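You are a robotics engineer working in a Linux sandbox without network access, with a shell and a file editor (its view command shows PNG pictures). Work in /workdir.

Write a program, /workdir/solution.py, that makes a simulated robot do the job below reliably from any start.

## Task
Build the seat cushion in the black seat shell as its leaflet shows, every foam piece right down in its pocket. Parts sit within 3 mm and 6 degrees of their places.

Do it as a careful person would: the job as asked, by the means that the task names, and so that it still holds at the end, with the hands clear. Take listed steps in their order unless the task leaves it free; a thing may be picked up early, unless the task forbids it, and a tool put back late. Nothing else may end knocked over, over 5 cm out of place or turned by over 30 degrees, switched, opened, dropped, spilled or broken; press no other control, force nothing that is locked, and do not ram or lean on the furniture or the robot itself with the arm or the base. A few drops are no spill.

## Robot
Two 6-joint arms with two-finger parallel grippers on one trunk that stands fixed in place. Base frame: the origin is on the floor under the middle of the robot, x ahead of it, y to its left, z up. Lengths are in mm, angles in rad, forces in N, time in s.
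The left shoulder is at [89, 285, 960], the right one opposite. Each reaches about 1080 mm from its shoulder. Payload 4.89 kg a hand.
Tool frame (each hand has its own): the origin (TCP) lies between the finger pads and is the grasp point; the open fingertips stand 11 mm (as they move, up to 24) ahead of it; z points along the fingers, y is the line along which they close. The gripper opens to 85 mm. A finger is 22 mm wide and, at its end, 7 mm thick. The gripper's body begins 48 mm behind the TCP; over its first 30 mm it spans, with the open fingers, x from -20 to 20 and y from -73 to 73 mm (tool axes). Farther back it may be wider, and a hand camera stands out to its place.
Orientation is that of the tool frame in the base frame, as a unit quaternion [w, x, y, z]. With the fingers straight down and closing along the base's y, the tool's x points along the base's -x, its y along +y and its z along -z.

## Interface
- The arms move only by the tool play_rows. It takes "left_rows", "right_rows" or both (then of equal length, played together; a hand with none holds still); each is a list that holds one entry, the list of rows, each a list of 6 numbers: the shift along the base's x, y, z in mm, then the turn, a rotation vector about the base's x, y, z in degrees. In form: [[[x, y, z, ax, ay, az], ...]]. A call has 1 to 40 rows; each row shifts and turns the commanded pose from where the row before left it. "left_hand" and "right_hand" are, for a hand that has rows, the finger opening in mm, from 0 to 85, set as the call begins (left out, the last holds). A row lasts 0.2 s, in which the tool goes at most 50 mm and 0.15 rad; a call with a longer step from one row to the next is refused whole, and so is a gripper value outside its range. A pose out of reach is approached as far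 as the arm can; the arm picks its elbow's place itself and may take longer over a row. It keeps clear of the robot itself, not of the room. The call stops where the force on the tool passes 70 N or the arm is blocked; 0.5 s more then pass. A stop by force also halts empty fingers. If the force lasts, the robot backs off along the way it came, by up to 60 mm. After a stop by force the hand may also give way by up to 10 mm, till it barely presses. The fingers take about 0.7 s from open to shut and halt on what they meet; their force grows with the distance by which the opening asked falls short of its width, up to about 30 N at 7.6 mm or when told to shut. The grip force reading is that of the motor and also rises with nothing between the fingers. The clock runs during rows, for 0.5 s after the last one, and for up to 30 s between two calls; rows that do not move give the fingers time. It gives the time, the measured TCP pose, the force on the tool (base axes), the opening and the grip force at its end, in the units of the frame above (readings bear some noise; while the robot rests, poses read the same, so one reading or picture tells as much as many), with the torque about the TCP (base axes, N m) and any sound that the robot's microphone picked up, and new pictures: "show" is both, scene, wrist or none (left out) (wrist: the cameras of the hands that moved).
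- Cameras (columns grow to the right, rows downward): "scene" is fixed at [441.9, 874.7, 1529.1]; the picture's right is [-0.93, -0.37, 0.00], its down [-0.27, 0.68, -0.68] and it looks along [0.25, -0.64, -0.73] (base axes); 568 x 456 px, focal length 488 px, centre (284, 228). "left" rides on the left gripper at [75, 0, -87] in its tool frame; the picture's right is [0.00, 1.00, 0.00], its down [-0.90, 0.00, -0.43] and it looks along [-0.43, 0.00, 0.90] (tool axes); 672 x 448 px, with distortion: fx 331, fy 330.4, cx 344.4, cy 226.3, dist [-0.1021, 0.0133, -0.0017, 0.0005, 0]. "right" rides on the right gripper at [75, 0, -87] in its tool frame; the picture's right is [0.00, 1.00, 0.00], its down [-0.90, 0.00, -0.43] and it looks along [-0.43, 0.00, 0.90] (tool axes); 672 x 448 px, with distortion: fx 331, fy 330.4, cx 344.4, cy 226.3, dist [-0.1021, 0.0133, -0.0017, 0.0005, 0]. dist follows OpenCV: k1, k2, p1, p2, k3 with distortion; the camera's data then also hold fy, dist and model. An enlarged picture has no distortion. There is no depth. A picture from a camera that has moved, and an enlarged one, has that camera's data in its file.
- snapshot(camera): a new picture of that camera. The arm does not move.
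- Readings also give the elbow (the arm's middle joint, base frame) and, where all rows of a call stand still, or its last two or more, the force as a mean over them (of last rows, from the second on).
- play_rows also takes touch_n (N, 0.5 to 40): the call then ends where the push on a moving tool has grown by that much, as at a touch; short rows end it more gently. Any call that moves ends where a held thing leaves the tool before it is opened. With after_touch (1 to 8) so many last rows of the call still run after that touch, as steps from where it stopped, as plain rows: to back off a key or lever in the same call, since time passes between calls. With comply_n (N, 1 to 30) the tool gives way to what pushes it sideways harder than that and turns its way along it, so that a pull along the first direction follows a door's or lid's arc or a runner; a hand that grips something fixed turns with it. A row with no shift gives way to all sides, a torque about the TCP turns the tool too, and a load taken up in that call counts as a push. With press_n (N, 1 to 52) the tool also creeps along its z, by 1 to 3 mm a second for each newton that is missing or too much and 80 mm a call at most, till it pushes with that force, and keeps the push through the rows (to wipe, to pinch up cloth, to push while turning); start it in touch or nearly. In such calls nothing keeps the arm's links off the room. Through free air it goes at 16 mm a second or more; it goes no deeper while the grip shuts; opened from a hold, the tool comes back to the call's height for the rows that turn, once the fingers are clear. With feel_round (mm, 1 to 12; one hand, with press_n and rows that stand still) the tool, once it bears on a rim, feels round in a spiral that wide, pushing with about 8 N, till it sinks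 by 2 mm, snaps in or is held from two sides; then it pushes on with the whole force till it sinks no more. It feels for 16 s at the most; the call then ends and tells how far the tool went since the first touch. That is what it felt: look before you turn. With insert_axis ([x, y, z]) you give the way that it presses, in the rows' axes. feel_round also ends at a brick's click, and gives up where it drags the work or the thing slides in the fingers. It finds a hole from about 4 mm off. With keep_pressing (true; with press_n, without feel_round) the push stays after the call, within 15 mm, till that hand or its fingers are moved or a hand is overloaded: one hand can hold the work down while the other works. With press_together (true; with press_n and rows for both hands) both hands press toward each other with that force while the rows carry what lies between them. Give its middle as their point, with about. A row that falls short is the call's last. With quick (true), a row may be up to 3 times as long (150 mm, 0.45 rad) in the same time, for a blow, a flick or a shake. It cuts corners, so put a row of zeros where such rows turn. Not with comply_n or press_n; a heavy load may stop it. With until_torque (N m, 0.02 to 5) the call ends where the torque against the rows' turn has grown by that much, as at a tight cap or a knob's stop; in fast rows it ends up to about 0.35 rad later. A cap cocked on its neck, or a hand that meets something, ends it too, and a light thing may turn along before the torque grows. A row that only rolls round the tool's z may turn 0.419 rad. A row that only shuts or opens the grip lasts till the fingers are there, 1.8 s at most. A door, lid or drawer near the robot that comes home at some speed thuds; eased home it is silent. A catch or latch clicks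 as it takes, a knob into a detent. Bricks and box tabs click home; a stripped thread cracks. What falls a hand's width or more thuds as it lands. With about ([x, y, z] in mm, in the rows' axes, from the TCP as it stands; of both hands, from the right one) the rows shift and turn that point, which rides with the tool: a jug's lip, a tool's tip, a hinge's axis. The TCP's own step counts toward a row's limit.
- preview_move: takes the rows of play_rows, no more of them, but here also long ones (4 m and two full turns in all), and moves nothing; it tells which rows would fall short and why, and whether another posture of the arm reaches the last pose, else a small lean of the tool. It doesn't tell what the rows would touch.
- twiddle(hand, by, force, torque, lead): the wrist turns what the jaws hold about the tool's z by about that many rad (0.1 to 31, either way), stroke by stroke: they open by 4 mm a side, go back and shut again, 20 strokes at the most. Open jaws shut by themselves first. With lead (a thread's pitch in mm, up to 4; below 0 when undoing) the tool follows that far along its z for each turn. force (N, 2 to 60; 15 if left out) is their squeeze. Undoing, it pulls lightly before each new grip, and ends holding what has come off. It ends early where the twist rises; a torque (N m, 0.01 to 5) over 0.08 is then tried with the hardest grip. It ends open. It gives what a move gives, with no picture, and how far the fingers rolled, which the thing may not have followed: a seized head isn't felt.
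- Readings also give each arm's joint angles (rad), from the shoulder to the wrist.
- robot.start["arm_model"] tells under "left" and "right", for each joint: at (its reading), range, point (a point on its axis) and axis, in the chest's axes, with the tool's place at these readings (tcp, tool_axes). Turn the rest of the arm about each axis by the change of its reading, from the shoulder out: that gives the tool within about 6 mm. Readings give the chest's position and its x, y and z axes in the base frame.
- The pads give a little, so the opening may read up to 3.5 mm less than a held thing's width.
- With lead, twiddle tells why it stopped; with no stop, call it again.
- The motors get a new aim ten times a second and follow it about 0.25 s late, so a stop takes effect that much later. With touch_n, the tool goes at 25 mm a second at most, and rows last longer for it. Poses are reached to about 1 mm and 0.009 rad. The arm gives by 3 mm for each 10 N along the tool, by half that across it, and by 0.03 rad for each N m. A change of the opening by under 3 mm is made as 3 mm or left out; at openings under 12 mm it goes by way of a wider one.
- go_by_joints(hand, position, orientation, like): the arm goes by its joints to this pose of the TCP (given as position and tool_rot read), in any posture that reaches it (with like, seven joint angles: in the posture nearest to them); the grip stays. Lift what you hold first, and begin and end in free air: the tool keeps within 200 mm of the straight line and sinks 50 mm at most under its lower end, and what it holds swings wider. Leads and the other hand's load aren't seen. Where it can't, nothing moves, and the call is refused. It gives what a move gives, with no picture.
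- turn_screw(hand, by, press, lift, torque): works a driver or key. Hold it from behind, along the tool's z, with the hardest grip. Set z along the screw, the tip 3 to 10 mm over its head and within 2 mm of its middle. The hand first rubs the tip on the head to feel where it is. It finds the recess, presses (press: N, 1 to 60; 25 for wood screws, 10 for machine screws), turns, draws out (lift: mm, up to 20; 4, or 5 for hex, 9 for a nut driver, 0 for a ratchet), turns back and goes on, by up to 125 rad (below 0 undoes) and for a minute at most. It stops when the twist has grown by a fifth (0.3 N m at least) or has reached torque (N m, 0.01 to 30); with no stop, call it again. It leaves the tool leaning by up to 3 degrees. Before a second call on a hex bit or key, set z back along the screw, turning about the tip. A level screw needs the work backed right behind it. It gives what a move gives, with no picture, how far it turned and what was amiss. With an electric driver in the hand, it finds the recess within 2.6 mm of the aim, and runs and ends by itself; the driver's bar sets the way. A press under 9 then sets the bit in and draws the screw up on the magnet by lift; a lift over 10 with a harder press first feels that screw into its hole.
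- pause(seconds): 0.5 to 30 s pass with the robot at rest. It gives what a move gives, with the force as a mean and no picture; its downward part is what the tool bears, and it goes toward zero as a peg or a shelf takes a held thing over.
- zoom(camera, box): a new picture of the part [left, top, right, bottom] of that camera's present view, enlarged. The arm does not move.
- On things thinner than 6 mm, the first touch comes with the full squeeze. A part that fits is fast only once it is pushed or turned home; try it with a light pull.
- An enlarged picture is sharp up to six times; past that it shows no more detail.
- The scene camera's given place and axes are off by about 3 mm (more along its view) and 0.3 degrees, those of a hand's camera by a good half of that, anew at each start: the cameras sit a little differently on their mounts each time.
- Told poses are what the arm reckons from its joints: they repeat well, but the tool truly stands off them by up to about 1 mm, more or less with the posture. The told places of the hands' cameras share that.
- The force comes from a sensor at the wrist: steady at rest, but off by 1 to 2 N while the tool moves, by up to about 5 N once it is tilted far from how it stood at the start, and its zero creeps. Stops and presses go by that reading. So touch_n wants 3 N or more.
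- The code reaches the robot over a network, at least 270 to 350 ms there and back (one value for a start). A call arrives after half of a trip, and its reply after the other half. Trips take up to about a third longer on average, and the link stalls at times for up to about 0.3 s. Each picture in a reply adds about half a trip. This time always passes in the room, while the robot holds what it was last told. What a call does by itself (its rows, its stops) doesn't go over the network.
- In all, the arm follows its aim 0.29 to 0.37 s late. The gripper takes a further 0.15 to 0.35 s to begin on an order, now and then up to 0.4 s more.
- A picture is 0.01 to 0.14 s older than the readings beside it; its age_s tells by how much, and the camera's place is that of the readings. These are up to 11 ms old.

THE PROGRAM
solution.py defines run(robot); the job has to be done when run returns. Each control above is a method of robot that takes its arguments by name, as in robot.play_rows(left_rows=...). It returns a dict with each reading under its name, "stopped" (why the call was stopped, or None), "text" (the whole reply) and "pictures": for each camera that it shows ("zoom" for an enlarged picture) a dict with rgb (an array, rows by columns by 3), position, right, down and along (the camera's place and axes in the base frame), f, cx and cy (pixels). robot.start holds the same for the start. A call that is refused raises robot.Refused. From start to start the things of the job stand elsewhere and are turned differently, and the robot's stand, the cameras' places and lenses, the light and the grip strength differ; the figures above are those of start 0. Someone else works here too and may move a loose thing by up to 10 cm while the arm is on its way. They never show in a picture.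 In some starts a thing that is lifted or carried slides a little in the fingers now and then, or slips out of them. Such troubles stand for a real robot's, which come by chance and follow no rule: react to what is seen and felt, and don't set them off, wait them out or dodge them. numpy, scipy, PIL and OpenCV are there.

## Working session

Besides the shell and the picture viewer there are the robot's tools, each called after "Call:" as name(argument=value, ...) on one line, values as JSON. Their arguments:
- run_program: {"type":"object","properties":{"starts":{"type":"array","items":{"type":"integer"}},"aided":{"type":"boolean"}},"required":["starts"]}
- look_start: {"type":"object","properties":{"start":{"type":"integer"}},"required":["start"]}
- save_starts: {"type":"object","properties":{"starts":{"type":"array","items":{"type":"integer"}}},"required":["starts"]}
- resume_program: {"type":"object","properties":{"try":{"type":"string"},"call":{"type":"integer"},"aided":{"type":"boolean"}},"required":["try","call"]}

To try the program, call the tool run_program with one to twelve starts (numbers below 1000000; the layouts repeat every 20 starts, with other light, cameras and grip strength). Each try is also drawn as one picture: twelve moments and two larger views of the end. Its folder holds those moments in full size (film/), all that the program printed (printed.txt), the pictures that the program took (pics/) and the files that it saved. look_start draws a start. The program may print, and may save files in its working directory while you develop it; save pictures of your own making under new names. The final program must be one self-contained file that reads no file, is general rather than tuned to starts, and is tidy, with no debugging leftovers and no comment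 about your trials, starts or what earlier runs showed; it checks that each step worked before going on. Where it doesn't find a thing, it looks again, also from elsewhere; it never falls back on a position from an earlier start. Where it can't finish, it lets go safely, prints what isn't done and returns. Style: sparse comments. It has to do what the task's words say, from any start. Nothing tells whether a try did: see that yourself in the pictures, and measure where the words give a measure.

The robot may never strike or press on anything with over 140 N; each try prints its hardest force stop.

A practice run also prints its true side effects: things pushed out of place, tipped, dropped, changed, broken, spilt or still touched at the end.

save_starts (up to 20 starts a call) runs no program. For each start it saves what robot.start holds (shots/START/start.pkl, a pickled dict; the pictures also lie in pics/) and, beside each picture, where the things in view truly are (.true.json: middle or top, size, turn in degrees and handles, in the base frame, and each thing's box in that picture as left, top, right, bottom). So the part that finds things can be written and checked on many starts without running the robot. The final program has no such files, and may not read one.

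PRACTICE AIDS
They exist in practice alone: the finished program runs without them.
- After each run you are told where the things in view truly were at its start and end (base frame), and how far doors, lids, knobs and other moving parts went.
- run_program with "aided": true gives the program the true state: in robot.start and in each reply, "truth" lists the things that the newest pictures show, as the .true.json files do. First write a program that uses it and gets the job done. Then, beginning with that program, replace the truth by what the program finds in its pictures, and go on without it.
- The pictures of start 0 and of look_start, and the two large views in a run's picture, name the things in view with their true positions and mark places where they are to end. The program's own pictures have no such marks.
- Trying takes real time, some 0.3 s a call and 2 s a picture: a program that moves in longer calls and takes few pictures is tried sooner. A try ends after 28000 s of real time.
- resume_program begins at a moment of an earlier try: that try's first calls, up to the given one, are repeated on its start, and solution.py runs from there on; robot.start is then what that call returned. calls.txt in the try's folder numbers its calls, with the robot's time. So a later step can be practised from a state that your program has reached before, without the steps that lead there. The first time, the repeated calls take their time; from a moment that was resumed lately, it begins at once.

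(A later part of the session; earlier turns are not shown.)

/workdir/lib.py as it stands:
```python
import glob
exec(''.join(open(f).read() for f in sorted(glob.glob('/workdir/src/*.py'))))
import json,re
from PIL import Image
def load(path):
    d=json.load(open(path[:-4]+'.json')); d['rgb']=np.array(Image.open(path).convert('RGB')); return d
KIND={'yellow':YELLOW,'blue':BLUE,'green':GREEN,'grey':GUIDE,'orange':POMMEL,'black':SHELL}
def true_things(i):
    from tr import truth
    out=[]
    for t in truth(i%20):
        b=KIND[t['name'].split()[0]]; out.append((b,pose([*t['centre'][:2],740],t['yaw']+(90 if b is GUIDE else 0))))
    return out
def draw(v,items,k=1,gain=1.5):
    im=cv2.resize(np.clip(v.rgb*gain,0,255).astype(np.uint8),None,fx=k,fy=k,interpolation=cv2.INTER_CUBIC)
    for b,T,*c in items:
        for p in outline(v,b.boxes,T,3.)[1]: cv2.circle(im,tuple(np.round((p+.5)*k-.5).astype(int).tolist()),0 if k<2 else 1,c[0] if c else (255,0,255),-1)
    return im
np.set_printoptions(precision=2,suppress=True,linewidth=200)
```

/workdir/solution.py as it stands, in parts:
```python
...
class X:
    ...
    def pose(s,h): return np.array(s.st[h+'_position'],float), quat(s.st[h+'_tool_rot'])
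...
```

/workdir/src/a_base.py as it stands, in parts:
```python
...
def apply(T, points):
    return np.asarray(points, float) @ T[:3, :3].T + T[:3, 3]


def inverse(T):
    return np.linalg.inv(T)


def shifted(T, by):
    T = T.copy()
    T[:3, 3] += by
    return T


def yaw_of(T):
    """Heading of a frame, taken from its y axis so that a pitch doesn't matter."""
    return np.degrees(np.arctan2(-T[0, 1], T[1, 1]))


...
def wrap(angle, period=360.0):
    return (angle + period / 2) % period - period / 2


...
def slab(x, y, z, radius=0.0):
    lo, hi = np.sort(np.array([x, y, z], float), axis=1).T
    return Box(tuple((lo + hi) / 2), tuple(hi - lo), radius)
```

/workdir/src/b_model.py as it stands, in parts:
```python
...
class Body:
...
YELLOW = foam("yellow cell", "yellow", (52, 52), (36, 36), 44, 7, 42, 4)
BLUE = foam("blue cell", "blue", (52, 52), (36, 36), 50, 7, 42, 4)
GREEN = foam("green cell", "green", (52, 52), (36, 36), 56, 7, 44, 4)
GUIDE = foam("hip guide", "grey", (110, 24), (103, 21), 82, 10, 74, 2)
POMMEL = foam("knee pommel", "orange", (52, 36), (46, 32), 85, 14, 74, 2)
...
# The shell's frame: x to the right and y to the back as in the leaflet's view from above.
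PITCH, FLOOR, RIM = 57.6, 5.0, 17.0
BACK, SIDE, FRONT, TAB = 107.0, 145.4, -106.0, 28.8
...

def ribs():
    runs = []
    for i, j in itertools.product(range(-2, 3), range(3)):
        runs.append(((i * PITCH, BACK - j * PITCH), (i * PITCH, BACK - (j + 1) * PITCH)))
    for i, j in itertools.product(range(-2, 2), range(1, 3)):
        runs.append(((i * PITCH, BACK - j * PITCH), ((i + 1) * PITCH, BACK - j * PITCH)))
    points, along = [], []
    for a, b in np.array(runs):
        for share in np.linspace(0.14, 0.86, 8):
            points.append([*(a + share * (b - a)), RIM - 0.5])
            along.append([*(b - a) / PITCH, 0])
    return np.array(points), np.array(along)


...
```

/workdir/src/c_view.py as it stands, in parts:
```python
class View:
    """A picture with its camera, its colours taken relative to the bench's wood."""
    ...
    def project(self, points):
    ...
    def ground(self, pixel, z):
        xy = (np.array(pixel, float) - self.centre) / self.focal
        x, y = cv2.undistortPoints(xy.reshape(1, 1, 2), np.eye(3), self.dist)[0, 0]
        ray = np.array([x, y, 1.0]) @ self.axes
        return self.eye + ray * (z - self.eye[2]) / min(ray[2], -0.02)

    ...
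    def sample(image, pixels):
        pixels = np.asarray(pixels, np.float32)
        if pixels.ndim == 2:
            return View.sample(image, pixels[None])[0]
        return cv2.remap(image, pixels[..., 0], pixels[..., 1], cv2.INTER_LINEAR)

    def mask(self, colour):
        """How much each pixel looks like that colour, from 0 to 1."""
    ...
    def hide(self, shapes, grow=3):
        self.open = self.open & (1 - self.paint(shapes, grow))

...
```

```bash
cd /workdir; python3 - <<'E'
from lib import *
v=View(load('runs/004_start18/pics/004_zoom.png')); T0=[T for b,T in true_things(18) if b is SHELL][0]
F=fit([v],SHELL,T0,[5,5,3,.5,.5,3]); print(F.T[:3,3],F.share,F.count,apply(inverse(F.T),v.eye))
raw=load('runs/004_start18/pics/004_zoom.png')['rgb'].astype(np.float32).mean(2)
s=np.arange(-4,4.1,.4); print(s)
for x in (0,57.6,-57.6):
    P=np.array([[[x+d,y,17] for d in s] for y in np.arange(-55,-18,.3)]); print(x,v.sample(raw,v.project(apply(F.T,P))).mean(0).round())
for y in (BACK-2*PITCH,BACK-PITCH):
    P=np.array([[[x,y+d,17] for d in s] for x in np.arange(10,48,.3)]); print(y,v.sample(raw,v.project(apply(F.T,P))).mean(0).round())
im=load('runs/004_start18/pics/004_zoom.png')['rgb'][0:200,200:480]; Image.fromarray(cv2.resize(np.clip(im*2.5,0,255).astype(np.uint8),None,fx=3,fy=3,interpolation=2)).save('view/a.png')
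E
```

```text
[580.89 259.88 738.32] 0.8153846153846154 159 [ -2.16 -50.43 209.65]
[-4.  -3.6 -3.2 -2.8 -2.4 -2.  -1.6 -1.2 -0.8 -0.4 -0.   0.4  0.8  1.2  1.6  2.   2.4  2.8  3.2  3.6  4. ]
0 [22. 21. 21. 28. 36. 38. 42. 46. 49. 50. 51. 50. 50. 48. 45. 41. 36. 29. 28. 30. 32.]
57.6 [24. 25. 27. 29. 29. 31. 36. 41. 48. 54. 57. 58. 59. 60. 61. 59. 54. 50. 50. 51. 51.]
-57.6 [26. 26. 31. 39. 43. 47. 50. 51. 52. 53. 54. 54. 51. 46. 38. 31. 29. 28. 27. 26. 26.]
-8.200000000000003 [35. 36. 36. 38. 44. 54. 64. 69. 67. 62. 60. 61. 60. 55. 49. 43. 40. 38. 39. 40. 41.]
49.4 [27. 28. 31. 38. 45. 52. 56. 55. 51. 48. 47. 47. 47. 46. 46. 43. 35. 33. 34. 34. 34.]
```

View /workdir/view/a.png

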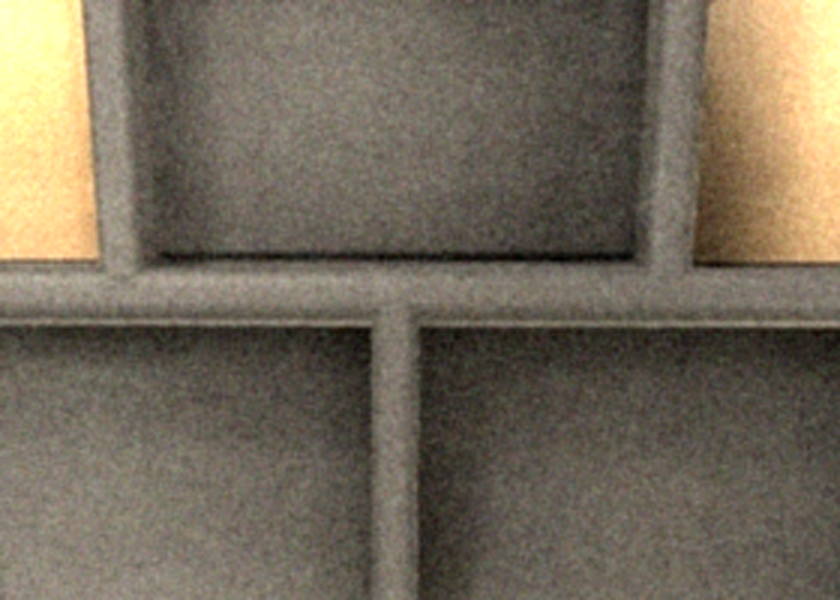

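```bash
cd /workdir; python3 - <<'E'
s=open('src/b_model.py').read()
a=s.index('PITCH, FLOOR'); b=s.index('def ribs')
s=s[:a]+'''PITCH, FLOOR, RIM = 57.5, 5.0, 17.0
BACK, SIDE, FRONT, TAB = 107.0, 145.5, -108.0, 28.75
SHELL = Body("shell", "black", (
    slab((-150.5, 150.5), (-69.8, 112), (0, 6.3), 2),
    slab((-33, 33), (-112.3, -60), (0, 6.3), 2),
    slab((-SIDE - 2.1, SIDE + 2.1), (BACK - 2 * PITCH - 2.1, BACK + 2.1), (0, RIM), 1),
    slab((-2 * PITCH - 2.1, 2 * PITCH + 2.1), (BACK - 3 * PITCH - 2.1, BACK), (0, RIM), 1),
    slab((-TAB - 2.1, TAB + 2.1), (FRONT - 2.1, -60), (0, RIM), 1)), step=4.0)

# The leaflet's steps, each a list of (part, its place in the shell's frame).
ROWS = ((BLUE, YELLOW, YELLOW, BLUE), (GREEN, YELLOW, BLUE, GREEN), (GREEN, BLUE, GREEN, GREEN))
STEPS = [[(kind, pose(((i - 1.5) * PITCH, BACK - (j + 0.5) * PITCH, FLOOR))) for i, kind in enumerate(row)]
         for j, row in enumerate(ROWS)]
STEPS.append([(GUIDE, pose((side * (SIDE + 2 * PITCH) / 2, BACK - PITCH, FLOOR), 90)) for side in (-1, 1)])
STEPS.append([(POMMEL, pose((0, (BACK - 3 * PITCH + FRONT) / 2, FLOOR)))])


'''+s[b:]
open('src/b_model.py','w').write(s)
E
cat > src/e_arm.py <<'E'
def tool(position, yaw=0.0, tilt=0.0):
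    """A hand's aim: its camera lies behind the heading yaw, and tilt swings the fingers ahead."""
    return np.array([*position, yaw, tilt], float)


def frame(aim):
    return pose(aim[:3], aim[3], 180 - aim[4])


def raised(aim, by):
    return aim + [0, 0, by, 0, 0]


def at_height(aim, z):
    return raised(aim, z - aim[2])


def aim_of(T):
    """The aim nearest to a tool frame whose fingers close along a level line."""
    yaw = yaw_of(T)
    z = pose(yaw=-yaw)[:3, :3] @ T[:3, 2]
    return tool(T[:3, 3], yaw, np.degrees(np.arctan2(z[0], -z[2])))


def fingertip(width):
    return 23.5 - 57 * (0.996 - np.sqrt(1 - ((width / 2 - 5) / 57) ** 2))


def gripper(width):
    """The hand as boxes in the tool frame."""
    tip, inner = fingertip(width), width / 2
    boxes = [slab((-20, 20), (-71, 71), (-48, -105)), slab((-55, 38), (-40, 40), (-87, -150)),
             slab((40, 98), (-15, 15), (-87, -125))]
    for s in (-1, 1):
        boxes += [slab((-11, 11), (s * inner, s * (inner + 7)), (tip, tip - 39)),
                  slab((-8, 8), (s * inner, s * (inner + 14)), (tip - 6, tip - 42)),
                  slab((-15, 15), (s * (inner - 1), s * (inner + 22)), (tip - 40, -50)),
                  slab((-15, 15), (s * inner, s * (inner + 34)), (tip - 46, -50))]
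    return boxes


def reaches(hand, aim):
    """Whether the arm gets there with its elbow still bent and its wrist within range."""
    side = 1 if hand == "left" else -1
    z = frame(aim)[:3, 2]
    wrist = aim[:3] - 242 * z - [60, side * 420, 960]
    far = np.hypot(*wrist[:2])
    if far < 200:
        return False
    heading = np.arctan2(wrist[1], wrist[0]) + side * np.arcsin(134 / far)
    ahead = np.array([np.cos(heading), np.sin(heading), 0])
    link = np.cross(z, np.cross(UP, ahead))
    if np.linalg.norm(link) < 0.5:
        return False
    joint = wrist - 100 * link / np.linalg.norm(link)
    return 150 < np.hypot(joint @ ahead, joint[2]) < 803 and abs(aim[3] - np.degrees(heading)) < 160


class Hand:
    def __init__(self, robot, name):
        self.robot, self.name = robot, name
        self.read(robot.start)
        self.goal = self.T.copy()
        self.aim = aim_of(self.T)

    def read(self, reply):
        w, x, y, z = reply[self.name + "_tool_rot"]
        self.T = np.eye(4)
        self.T[:3, :3] = Rotation.from_quat([x, y, z, w]).as_matrix()
        self.T[:3, 3] = reply[self.name + "_position"]
        self.width = reply[self.name + "_width"]
        self.force = np.array(reply[self.name + "_wrist_force"])
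        self.reply = reply

    def play(self, rows, width, **options):
        if width is not None:
            options[self.name + "_hand"] = float(np.clip(width, 0, 85))
        reply = self.robot.play_rows(**{self.name + "_rows": [rows]}, **options)
        self.read(reply)
        return reply["stopped"]

    def go(self, *aims, width=None, step=45.0, touch=None, still=0, look=False):
        """Straight from aim to aim. Returns why it stopped short, or None."""
        rows, stations = [], []
        aim, goal = self.aim, self.goal
        for end in aims:
            way = end - aim
            count = int(np.ceil(max(np.linalg.norm(way[:3]) / step, np.hypot(*way[3:]) / 7.5, 1)))
            for k in range(1, count + 1):
                stations.append(aim + way * k / count)
                T = frame(stations[-1])
                turn = Rotation.from_matrix(T[:3, :3] @ goal[:3, :3].T).as_rotvec(degrees=True)
                rows.append([*(T[:3, 3] - goal[:3, 3]).tolist(), *turn.tolist()])
                goal = T
            aim = end
        for _ in range(still or (2 if look else 0 if rows else 1)):
            rows.append([0.0] * 6)
            stations.append(aim)
        options = {"touch_n": touch} if touch else {}
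        for first in range(0, len(rows), 40):
            if look and first + 40 >= len(rows):
                options["show"] = "wrist"
            stopped = self.play(rows[first:first + 40], width, **options)
            self.aim = stations[:first + 40][-1]
            self.goal = frame(self.aim)
            if stopped or np.linalg.norm(self.T[:3, 3] - self.aim[:3]) > 6:
                self.resync(stations[first:first + 40])
                return stopped or "fell short"
        return None

    def resync(self, stations):
        """After a stop, the commanded pose is where the tool got to."""
        self.goal = self.T.copy()
        self.aim = aim_of(self.T)
        near = min(stations, key=lambda s: np.linalg.norm(s[:3] - self.aim[:3]))
        self.aim[3] = near[3] + wrap(self.aim[3] - near[3])

    def toward(self, aim):
        """What to command so that the tool, which stands a little off its command, comes to aim."""
        off = aim_of(self.T) - self.aim
        off[3] = wrap(off[3])
        return aim - off

    def picture(self):
        pictures = self.reply.get("pictures") or {}
        if self.name not in pictures or self.reply["stopped"]:
            pictures = self.robot.snapshot(camera=self.name)["pictures"]
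        self.reply = dict(self.reply, pictures=None)
        return pictures[self.name]

    def view(self, wood=None):
        view = View(self.picture(), wood)
        view.hide([(gripper(self.width), self.T)])
        return view


E
cat > exp1.py <<'E'
LOG=open('log.txt','w')
def log(*a): print(*a,file=LOG,flush=True)
np.set_printoptions(precision=2,suppress=True,linewidth=200)
def vec(T):
    return np.r_[T[:3,3],Rotation.from_matrix(T[:3,:3]).as_rotvec(degrees=True)]
def run(robot):
    H=Hand(robot,'left'); R=Hand(robot,'right'); R.go(tool((420,-560,1060)))
    KIND={'yellow':YELLOW,'blue':BLUE,'green':GREEN,'grey':GUIDE,'orange':POMMEL,'black':SHELL}
    TT=[(KIND[t['name'].split()[0]],pose([*t['centre'][:2],740],t['yaw']+(90 if 'hip' in t['name'] else 0))) for t in robot.start['truth']]
    S=[T for b,T in TT if b is SHELL][0]
    H.go(tool(S[:3,3]+[0,0,200]),look=True); v=H.view(); wood=v.wood
    F=fit([v],SHELL,S,[5,5,4,.3,.3,3]); S=F.T; bench=S[2,3]; log('shell',vec(S),F.share,F.count)
    offs=[(0,0),(1,0),(2,0),(3,0),(-1,0),(-2,0),(-3,0),(0,1),(0,2),(0,3),(0,-1),(0,-2),(0,-3)]
    offs2=[(0,0),(1,0),(-1,0),(0,1),(0,-1),(2,0),(-2,0),(0,2),(0,-2)]
    for kind,slot,O,sq in ((YELLOW,STEPS[0][1][1],offs,6),(GUIDE,STEPS[3][0][1],offs2,6),(POMMEL,STEPS[4][0][1],offs2,6)):
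        T=min([T for b,T in TT if b is kind],key=lambda T:gap(T,pose((300,300,0)))); T[2,3]=bench
        yaw=wrap(yaw_of(T),360/kind.turns); T=pose(T[:3,3],yaw); w=kind.thickness+18
        H.go(at_height(H.aim,930),tool(T[:3,3]+[0,0,190],yaw),width=w)
        H.go(tool(T[:3,3]+[0,0,135],yaw),look=True); F=fit([H.view(wood)],kind,T,[5,5,0,0,0,5]); T=F.T; log(kind.name,vec(T),F.share)
        H.go(tool(T[:3,3]+[0,0,kind.grip],yaw_of(T)),step=10,look=True); v=H.view(wood)
        F=fit([v],kind,T,[5,5,0,0,0,5]); T=F.T; log('low',vec(T),F.share); F2=fit([v],kind,T,[5,5,5,1,5,5]); log('free',vec(inverse(T)@F2.T),F2.spread)
        H.go(width=kind.thickness-sq,still=4); log('w',H.width,H.reply['left_gripper_force'],H.reply['stopped'])
        G0=inverse(H.T)@T
        H.go(raised(H.aim,120),look=True); v=H.view(wood)
        for s in (1,.95,.9,.85,.8,H.width/kind.thickness):
            F=fit([v],kind,H.T@G0,[2,2,.3,.5,.5,2],squash=s); log('  sq',round(s,3),vec(inverse(H.T@G0)@F.T),round(F.share,2))
        G=G0
        for o in O:
            tgt=S@slot; tgt=tgt@pose(yaw=wrap(yaw_of(tgt),360/kind.turns)-yaw_of(tgt))
            if o==(0,0): H.go(at_height(aim_of(tgt@inverse(G)),H.aim[2]))
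            H.go(aim_of(shifted(tgt,[0,0,17])@inverse(G)),step=15,look=True); v=H.view(wood); s=H.width/kind.thickness
            F=fit([v],kind,H.T@G,[3,2,1,.5,2,2],squash=s); F2=fit([v],kind,H.T@G,[5,3,5,.5,8,2],squash=s)
            G=inverse(H.T)@F.T
            FS=fit([v],SHELL,S,[3,3,2,.25,.25,2],hidden=[(kind.boxes,F.T)])
            log(o,'inhand',vec(inverse(G0)@G),round(F.share,2),'free',vec(inverse(F.T)@F2.T)[[0,2,4]],'shell',vec(inverse(S)@FS.T),round(FS.share,2),FS.count)
            tgt=FS.T@slot; tgt=pose(tgt[:3,3],wrap(yaw_of(tgt),360/kind.turns)); a=aim_of(tgt@pose((*o,0))@inverse(G)); c=H.toward(a)
            H.go(raised(c,15)); e1=aim_of(H.T)-a
            st=H.go(raised(c,-4),step=2,touch=6); e2=aim_of(H.T)-a
            tr=min([t for t in H.reply['truth'] if kind.name.split()[-1] in t['name']],key=lambda t:np.hypot(*(t['centre'][:2]-tgt[:2,3])),default=None) if 'truth' in H.reply else None
            log('     ->',e1[:2],e2,H.force,bool(st),tr and (tr['centre'],tr['tilt']))
            H.go(raised(c,18),step=8)
        H.go(raised(a,15)-[*(tgt[:3,:3]@[*o,0])[:2],0,0,0]); H.go(raised(H.aim,-19),step=2,touch=6); H.go(width=kind.thickness+8,still=3); H.go(raised(H.aim,70),look=True)
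        v=H.view(wood); FS=fit([v],SHELL,S,[3,3,2,.25,.25,2],hidden=[(kind.boxes,tgt)]); F=fit([v],kind,tgt,[3,3,5,5,5,3]); log('seated',vec(inverse(FS.T@slot)@F.T),F.share,F.spread)
E
cat src/*.py exp1.py > solution.py
```

```text
(no output)
```

Call:
run_program(starts=[18], aided=true)

```text
start 18: the program ran to its end; ended at 316 s after 156 calls; force stops 0; side effects: none; picture: runs/007_start18/film.png
truly, at the start (base frame, mm): black seat shell middle [579.0, 260.0, 748.0], turned -90.0 degrees; green foam cell middle [770.0, 586.0, 768.0], turned 167.0 degrees; blue foam cell middle [652.0, 654.0, 765.0], turned -176.0 degrees; green foam cell middle [751.0, 150.0, 768.0], turned -132.0 degrees; green foam cell middle [648.0, 572.0, 768.0], turned 117.0 degrees; green foam cell middle [625.0, -103.0, 768.0], turned -104.0 degrees; yellow foam cell middle [748.0, 348.0, 762.0], turned 16.0 degrees; blue foam cell middle [452.0, 488.0, 765.0], turned 25.0 degrees; green foam cell middle [751.0, 240.0, 768.0], turned -28.0 degrees; blue foam cell middle [526.0, 627.0, 765.0], turned 128.0 degrees; yellow foam cell middle [498.0, -77.0, 762.0], turned -93.0 degrees; yellow foam cell middle [685.0, 462.0, 762.0], turned -69.0 degrees; blue foam cell middle [543.0, 489.0, 765.0], turned -99.0 degrees; grey hip guide middle [509.0, 27.0, 781.0], turned 98.0 degrees; grey hip guide middle [628.0, 28.0, 781.0], turned 138.0 degrees; orange knee pommel middle [729.0, -82.0, 782.0], turned 142.0 degrees
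truly, at the end (base frame, mm): black seat shell middle [578.0, 260.0, 748.0], turned -90.0 degrees; green foam cell middle [770.0, 586.0, 768.0], turned 167.0 degrees; blue foam cell middle [652.0, 654.0, 765.0], turned -176.0 degrees; green foam cell middle [751.0, 150.0, 768.0], turned -132.0 degrees; green foam cell middle [648.0, 572.0, 768.0], turned 117.0 degrees; green foam cell middle [625.0, -103.0, 768.0], turned -104.0 degrees; yellow foam cell middle [748.0, 348.0, 762.0], turned 16.0 degrees; blue foam cell middle [452.0, 488.0, 765.0], turned 25.0 degrees; green foam cell middle [751.0, 240.0, 768.0], turned -28.0 degrees; blue foam cell middle [526.0, 627.0, 765.0], turned 128.0 degrees; yellow foam cell middle [498.0, -77.0, 762.0], turned -93.0 degrees; yellow foam cell middle [657.0, 290.0, 768.0], turned -90.0 degrees; blue foam cell middle [543.0, 489.0, 765.0], turned -99.0 degrees; grey hip guide middle [628.0, 391.0, 787.0], turned 90.0 degrees; grey hip guide middle [628.0, 28.0, 781.0], turned 138.0 degrees; orange knee pommel middle [492.0, 260.0, 788.0], turned -90.0 degrees
```

```bash
cd /workdir; cat $(ls -d runs/*/ | tail -1)log.txt | tr -s ' '
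```

```text
shell [579.88 260.15 740.48 0.33 -0.04 -90.18] 0.9742388758782201 416
yellow cell [686.6 462.2 740.48 0. 0. 20.2 ] 0.9
low [686.62 461.74 740.48 0. 0. 20.53] 0.87248322147651
free [ 0.58 0.08 -1.16 0.25 -0.18 -0.08] [0.33 0.14 0.19 0.26 0.52 0.22]
w 32.4 4.0 None
 sq 1 [ 0.26 2. -0.49 0.16 -0.56 -0.34] 0.69
 sq 0.95 [ 0.26 -1.98 -0.54 -0.12 -0.64 -0.42] 0.77
 sq 0.9 [ 0.29 -0.68 -0.62 0.13 -0.65 -0.51] 1.0
 sq 0.85 [ 0.24 0.53 -0.52 0.08 -0.62 -0.59] 0.73
 sq 0.8 [ 0.27 1.85 -0.5 0.08 -0.61 -0.55] 0.68
 sq 0.9 [ 0.29 -0.68 -0.62 0.13 -0.65 -0.51] 1.0
(0, 0) inhand [-0.37 -0.18 -0.12 0.04 -1.53 -0.46] 1.0 free [ 0.1 0.7 -1.74] shell [ 0.01 0.14 -0.87 -0.04 0.03 0.01] 0.93 208
 -> [0.18 0.48] [ 0.18 0.38 -0.17 -0.15 0.06] [-0.7 -0.7 0.1] True ([658.0, 290.0, 769.0], 0)
(1, 0) inhand [-0.19 -0.6 1.47 -0.02 -1.17 -0.56] 1.0 free [ 0.08 0.82 -1.94] shell [ 0.11 0.39 -1.03 -0.01 0.05 -0. ] 0.95 215
 -> [-0.69 -0.67] [ 0.41 -0.47 -1.8 -0.24 0.16] [-1.3 -0.6 4.2] False ([659.0, 289.0, 768.0], 0)
(2, 0) inhand [-1.2 -0.49 3.72 -0.02 -0.45 -0.41] 1.0 free [ 0.12 1.41 -3.48] shell [ 0.03 0.3 -0.97 -0.04 0.06 -0.01] 0.97 218
 -> [-0.58 -0.34] [ 0.02 -0.04 -1.29 -0.2 0.01] [-1.1 -0.7 1.6] True ([659.0, 289.0, 768.0], 0)
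(3, 0) inhand [-2.45 -0.25 5.22 -0.02 0.56 -0.37] 1.0 free [ 0.1 0.83 -2.22] shell [-0.1 0.55 -0.86 -0.03 0.04 0.02] 0.95 212
 -> [0. 0.54] [-1.9 0.54 5.55 -0.18 -0.43] [-3.3 -1.7 0.2] True ([658.0, 290.0, 773.0], 1)
(-1, 0) inhand [-2.9 -0.39 5.67 0.03 0.49 -0.37] 1.0 free [ 0.06 0.4 -1.11] shell [-0.13 0.61 -0.68 -0.05 0.06 0.01] 0.97 209
 -> [-0.05 -0.77] [ 0.55 -0.17 0.44 0.06 0.33] [-0.2 0.3 2. ] True ([658.0, 289.0, 768.0], 0)
(-2, 0) inhand [-2.53 -0.25 5.34 0.03 -0.87 -0.54] 1.0 free [ 0.09 0.43 -1.22] shell [-0.06 0.53 -1.01 -0.03 0.06 0. ] 0.94 201
 -> [-0.21 -0.07] [ 0.09 0.03 0.5 -0.11 0.43] [ 0.1 -0.4 1. ] True ([657.0, 289.0, 767.0], 0)
(-3, 0) inhand [-1.28 -0.31 5.03 0.18 -1.88 -0.58] 1.0 free [ 0.04 0.14 -0.45] shell [ 0.09 0.08 -0.93 -0.04 0.06 0.1 ] 0.96 209
 -> [ 0.49 -0.61] [ 1.79 -0.11 6.27 -0.26 0.07] [ 1.9 -0.6 0. ] True ([657.0, 289.0, 774.0], 3)
(0, 1) inhand [-1.7 -0.49 6.34 0.21 -0.08 -0.41] 1.0 free [-0.03 -0.12 0.43] shell [ 0.23 -0.16 -0.73 -0.07 0.04 0.05] 0.97 214
 -> [ 0.06 -0.26] [-0.44 -0.26 1.45 -0.02 -0.01] [ 0.2 -0.3 0.7] True ([657.0, 290.0, 768.0], 0)
(0, 2) inhand [-1.21 -0.25 5.85 0.26 -1.17 -0.53] 1.0 free [ 0.05 0.28 -0.78] shell [-0.02 -0.04 -0.93 -0.06 0.06 0.08] 0.96 205
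 -> [-0.57 -0.47] [-0.57 -0.37 0.87 -0.18 0.5 ] [-0.6 -0.6 1.5] True ([657.0, 291.0, 768.0], 0)
(0, 3) inhand [-1.15 -0.5 6.05 0.16 -1.9 -0.35] 1.0 free [ 0.09 0.55 -1.44] shell [ 0.15 0.01 -0.76 -0.03 0.05 0.09] 0.97 209
 -> [ 0.4 -0.6] [ 0.5 -0.9 1.51 -0.01 -0.03] [ 0. -0.3 1.9] True ([658.0, 291.0, 768.0], 1)
(0, -1) inhand [-1.28 -0.31 5.64 0.28 -2.61 -0.44] 0.98 free [ 0.02 0.02 -0.12] shell [-0.01 -0.11 -1.09 -0.04 0.05 0.1 ] 0.96 208
 -> [ 0.22 -0.26] [ 0.02 -0.06 1.59 0.23 0.33] [-0.5 -0.2 2.2] True ([658.0, 288.0, 768.0], 2)
(0, -2) inhand [-0.93 -0.62 5.78 0.26 -3.06 -0.34] 0.99 free [ 0.04 0.28 -0.7 ] shell [ 0.26 0.05 -1.08 -0.06 0.03 0.1 ] 0.98 215
 -> [ 0.32 -0.17] [ 0.12 -0.37 1.37 0.33 0.21] [0.1 0.3 1.5] True ([658.0, 287.0, 768.0], 1)
(0, -3) inhand [-0.97 -0.34 5.77 0.33 -3.46 -0.44] 0.97 free [ 0.03 0.19 -0.47] shell [-0.05 -0.12 -1.04 -0.03 0.05 0.08] 0.99 218
 -> [0.49 0.16] [ 0.19 0.16 1.58 -0.22 0.04] [-0.7 0. 1.6] True ([658.0, 287.0, 768.0], 1)
seated [-0.26 2.36 0.74 3.85 -3.54 90.55] 0.85 [0.47 0.75 0.66 1.3 0.61 0.36]
hip guide [510.08 27.03 740.48 0. 0. 7.66] 0.9166666666666666
low [510.14 27.03 740.48 0. 0. 7.52] 0.6337209302325582
free [ 0.06 0.09 1.71 0.14 -1.39 -0.02] [0.23 0.05 0.4 0.13 0.23 0.1 ]
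w 22.0 13.0 None
 sq 1 [ 0.01 -0.27 0.19 0.35 -1.01 0.08] 0.91
 sq 0.95 [-2.3 0.22 0.07 0.47 -0.14 0.48] 0.46
 sq 0.9 [-1.35 -0.34 -0. 0.05 -0.25 1.46] 0.38
 sq 0.85 [ 0.06 1.41 -0. 0.36 -0.31 -0.06] 0.49
 sq 0.8 [ 0.06 1.96 0.01 0.39 -0.22 -0.06] 0.46
 sq 1.048 [ 0.21 -0.59 -0.23 0.31 -0.08 -0.18] 0.85
(0, 0) inhand [ 0.55 -0.77 -1.57 0.26 -0.38 -0.05] 0.96 free [ 0.05 -0.45 -0.05] shell [-0.3 -0.59 -1.22 0.16 -0.06 0.06] 0.75 146
 -> [-0.15 -0.51] [ 0.15 -0.41 0.02 0.03 0.14] [0.2 0.3 0.7] True ([628.0, 391.0, 787.0], 0)
(1, 0) inhand [ 0.38 -0.55 -2.06 0.28 -0.45 0.01] 0.94 free [ 0.03 -0.19 -0.07] shell [-0.51 -0.53 -1.37 0.12 -0.09 0.06] 0.76 148
 -> [ 0.71 -0.24] [-0.09 -0.44 -0.12 0.09 0.09] [-1. -0.1 0.5] True ([629.0, 391.0, 787.0], 0)
(-1, 0) inhand [ 0.47 -0.37 -2.39 0.34 -0.51 -0.07] 0.94 free [ 0.01 -0.11 -0.02] shell [-0.56 -0.46 -1.61 0.18 -0.07 0.08] 0.77 148
 -> [-0.1 0.19] [ 0.5 0.19 -0.39 -0.01 0.38] [0.8 0.2 1.5] True ([628.0, 391.0, 787.0], 0)
(0, 1) inhand [ 0.43 -0.56 -2.29 0.44 -0.45 -0.07] 0.93 free [-0. -0.04 0. ] shell [-0.3 -0.63 -1.31 0.12 -0.09 0.12] 0.74 143
 -> [ 0.42 -0.12] [ 0.12 -0.72 -0.4 -0.06 -0.14] [ 0. -0.9 0.7] True ([628.0, 392.0, 787.0], 0)
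(0, -1) inhand [ 0.83 -0.42 -2.09 0.31 -0.92 -0.11] 0.9 free [-0. -0.02 0.01] shell [-0.38 -0.63 -1.42 0.14 -0.06 0.1 ] 0.75 145
 -> [-0.74 0.53] [-0.34 0.73 -0.37 -0.07 0.45] [-0.7 -0.4 1.4] True ([628.0, 391.0, 787.0], 0)
(2, 0) inhand [ 0.65 -0.17 -2.39 0.52 -0.94 -0.04] 0.94 free [ 0.01 -0.1 -0. ] shell [-0.38 -0.79 -1.62 0.14 -0.1 0.16] 0.72 146
 -> [ 0.32 -0.24] [-0.68 0.16 0.11 -0.06 -0.1 ] [-4.2 -0.5 2.3] True ([629.0, 391.0, 788.0], 1)
(-2, 0) inhand [ 0.57 -0.58 -2.45 0.35 -0.72 -0.08] 0.95 free [-0. -0.02 0.01] shell [-0.49 -0.49 -1.48 0.12 -0.08 0.05] 0.72 139
 -> [0.19 0.24] [1.29 0.04 5.68 0.01 0.13] [ 1.3 -0.6 0.2] True ([628.0, 392.0, 793.0], 0)
(0, 2) inhand [ 1.07 -0.21 -2.39 0.37 -0.8 -0.03] 0.93 free [-0. 0.03 0. ] shell [-0.83 -0.31 -1.47 0.13 -0.07 0.09] 0.73 142
 -> [-0.22 0.42] [-0.02 -0.88 -0.61 -0.09 0.33] [-0.1 -1.1 0.5] True ([628.0, 392.0, 787.0], 1)
(0, -2) inhand [ 0.92 -0.37 -2.34 0.34 -0.84 0.02] 0.93 free [-0. 0.03 -0.01] shell [-0.53 -0.44 -1.56 0.16 -0.06 0.13] 0.73 140
 -> [0.52 0.68] [-0.18 0.98 -0.51 0.02 0.37] [0.3 0.7 1.5] True ([628.0, 391.0, 787.0], 0)
seated [ 1.16 -0.41 1.9 -0.02 -1.99 0.03] 0.8717948717948718 [0.41 0.09 0.49 0.25 0.39 0.16]
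knee pommel [728.65 -81.55 740.48 0. 0. -38.02] 0.8725490196078431
low [728.35 -81.87 740.48 0. 0. -39.7 ] 0.7323943661971831
free [ 0.39 0.36 -2.22 0.14 0.42 1.34] [0.31 0.06 0.22 0.14 0.27 0.38]
w 32.0 13.2 None
 sq 1 [ 0.1 0.15 -0.55 -0.01 -0.67 0.69] 0.98
 sq 0.95 [-0.11 0.75 -0.14 0.33 -0.6 0.09] 0.7
 sq 0.9 [-0.1 1.66 -0.16 0.46 -0.5 -0.03] 0.61
 sq 0.85 [-0.06 -2.35 -0.16 -0.62 -0.48 1.13] 0.55
 sq 0.8 [-0.07 -3.14 -0.12 -0.69 -0.35 1.45] 0.46
 sq 1.0 [ 0.1 0.15 -0.55 -0.01 -0.67 0.69] 0.98
(0, 0) inhand [ 0.71 -2.42 -0.8 0.03 -0.28 0.76] 0.96 free [ 0.02 -0.18 0.18] shell [-1.43 0.37 -0.97 0.05 0.04 0.06] 0.72 161
 -> [ 0.16 -0.15] [-0.24 -0.15 1.89 0.34 -0.23] [ 1.1 -1.5 0.4] True ([491.0, 260.0, 789.0], 0)
(1, 0) inhand [ 0.9 -2.42 -0.96 0.13 -0.43 0.85] 0.96 free [ 0. -0.05 0.06] shell [-1.27 0.35 -0.96 0.06 0.08 0.05] 0.72 160
 -> [-0.18 -0.21] [-0.28 -0.91 1.75 -0.22 0.16] [-0.3 -0.9 1.4] True ([491.0, 261.0, 788.0], 0)
(-1, 0) inhand [ 1.07 -2.44 -1.01 0.09 -0.3 0.96] 0.97 free [ 0. -0.03 0.03] shell [-1.48 0.62 -1.06 0.05 0.05 0.06] 0.7 156
 -> [-0.47 0.34] [-0.37 0.24 1.57 -0.04 0.03] [-0.5 0. 0.9] True ([491.0, 260.0, 788.0], 0)
(0, 1) inhand [ 0.74 -2.23 -1.12 0.2 -0.34 1.23] 0.97 free [ 0.01 -0. 0. ] shell [-1.29 0.47 -1.19 0.09 0.06 0.06] 0.68 149
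 -> [-0.18 0.43] [ 0.22 -0.07 1.76 0.15 0.16] [ 0.4 -0.2 0.4] True ([491.0, 260.0, 788.0], 0)
(0, -1) inhand [ 1.06 -2.24 -0.81 0.26 -0.31 1.13] 0.97 free [ 0. 0.03 -0.06] shell [-1.45 0.46 -0.99 0.05 0.08 0.03] 0.67 147
 -> [0.5 0.3] [0.1 0.1 1.62 0.09 0.12] [ 0. -0.3 1.3] True ([492.0, 261.0, 788.0], 0)
(2, 0) inhand [ 1.01 -2.47 -0.99 0.19 -0.39 1.15] 0.96 free [-0. -0.03 0.04] shell [-1.29 0.57 -1.25 0.07 0.04 0.05] 0.7 155
 -> [-0.17 -0.17] [ 0.73 -0.97 7.92 -0.07 -0.28] [-0.5 -0.7 -0.5] True ([492.0, 261.0, 795.0], 1)
(-2, 0) inhand [ 0.49 -2.47 -0.84 0.07 0.21 1.2 ] 0.96 free [-0. -0.01 0.02] shell [-1.39 0.41 -1.13 0.1 0.03 0.04] 0.68 149
 -> [0.25 0.17] [ 0.35 0.67 2.4 -0.01 0.33] [-0.1 0.6 0.8] True ([492.0, 259.0, 789.0], 0)
(0, 2) inhand [ 1.08 -2.21 -1.02 0.14 -0.24 1.25] 0.97 free [-0. 0.03 -0.02] shell [-1.27 0.46 -1.21 0.07 0.05 0.1 ] 0.71 156
 -> [ 0.23 -0.01] [ 0.63 -0.21 1.84 -0.04 0.3 ] [0.5 0.2 1.5] True ([490.0, 260.0, 788.0], 0)
(0, -2) inhand [ 0.65 -2.46 -0.95 0.08 -0.24 1.23] 0.95 free [ 0. 0.03 -0.04] shell [-1.09 0.44 -1. 0.07 0.03 0.05] 0.68 150
 -> [-0.58 -0.64] [-0.88 -0.54 1.8 -0.25 -0.19] [-1.8 0.1 0.9] True ([492.0, 260.0, 789.0], 1)
seated [ -3.9 0.21 0.88 4.13 0.89 179.85] 0.9891304347826086 [0.5 0.11 0.72 0.23 0.37 0.66]
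```

```bash
cd /workdir; sed -i 's/(103, 21), 82, 10,/(104, 22), 82, 10,/; s/57.5, 5.0, 17.0/57.5, 6.0, 17.0/' src/b_model.py; python3 - <<'E'
from lib import *
import pickle
v=View(load('runs/003_start18/pics/001_zoom.png'))
A,B=v.ground((25,347),740),v.ground((443,417),740); print(A,B,np.linalg.norm(A-B))
e=(B-A)/np.linalg.norm(B-A)
for P,px in ((A,(44,37)),(B,(541,112))):
    d=v.ground(px,740)-v.eye; t=((P-v.eye)@e)/(d@e); Q=v.eye+t*d; print(Q,Q-P,np.linalg.norm(Q-P))
from scipy.optimize import least_squares
def res(p):
    T=pose([p[0],p[1],740],p[2],p[3]); return (v.project(apply(T,[[0,p[4]/2,0],[0,-p[4]/2,0],[0,p[4]/2,p[5]],[0,-p[4]/2,p[5]]]))-[(25,347),(443,417),(44,37),(541,112)]).ravel()
s=least_squares(res,[810,240,0,30,400,280]); print(s.x,s.fun)
ims=[]
for i in (1,6,12,19):
    s=pickle.load(open(f'shots/{i}/start.pkl','rb')); v=View(s['pictures']['scene'])
    n=np.hypot(v.chroma[...,0]+.19,v.chroma[...,1]-.28)<.18
    o=np.zeros((*n.shape,3),np.uint8); o[v.mask('wood')>.5]=(150,100,50); o[n&(v.light>1.25)]=(180,180,255); o[n&(v.light>1.6)]=255; o[n&(v.light<1.25)]=110; o[n&(v.light<.5)]=40
    for c,k in (('yellow',(255,255,0)),('blue',(0,0,255)),('green',(0,255,0)),('orange',(255,90,0))): o[v.mask(c)>.5]=k
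    ims.append(o[::,::])
Image.fromarray(np.vstack([np.hstack(ims[:2]),np.hstack(ims[2:])])).save('view/a.png')
E
```

```text
[817.87 461.58 740.  ] [824.9   39.37 740.  ] 422.2677654059167
[ 969.6   464.1  1000.83] [151.72   2.52 260.83] 301.7623070487019
[977.89  41.91 997.81] [152.99   2.55 257.81] 299.80232611093646
[821.43 250.79   0.88  30.54 422.41 300.62] [-0.29 -0.31 -0.32  0.2   0.21  0.54  0.3  -0.44]
```

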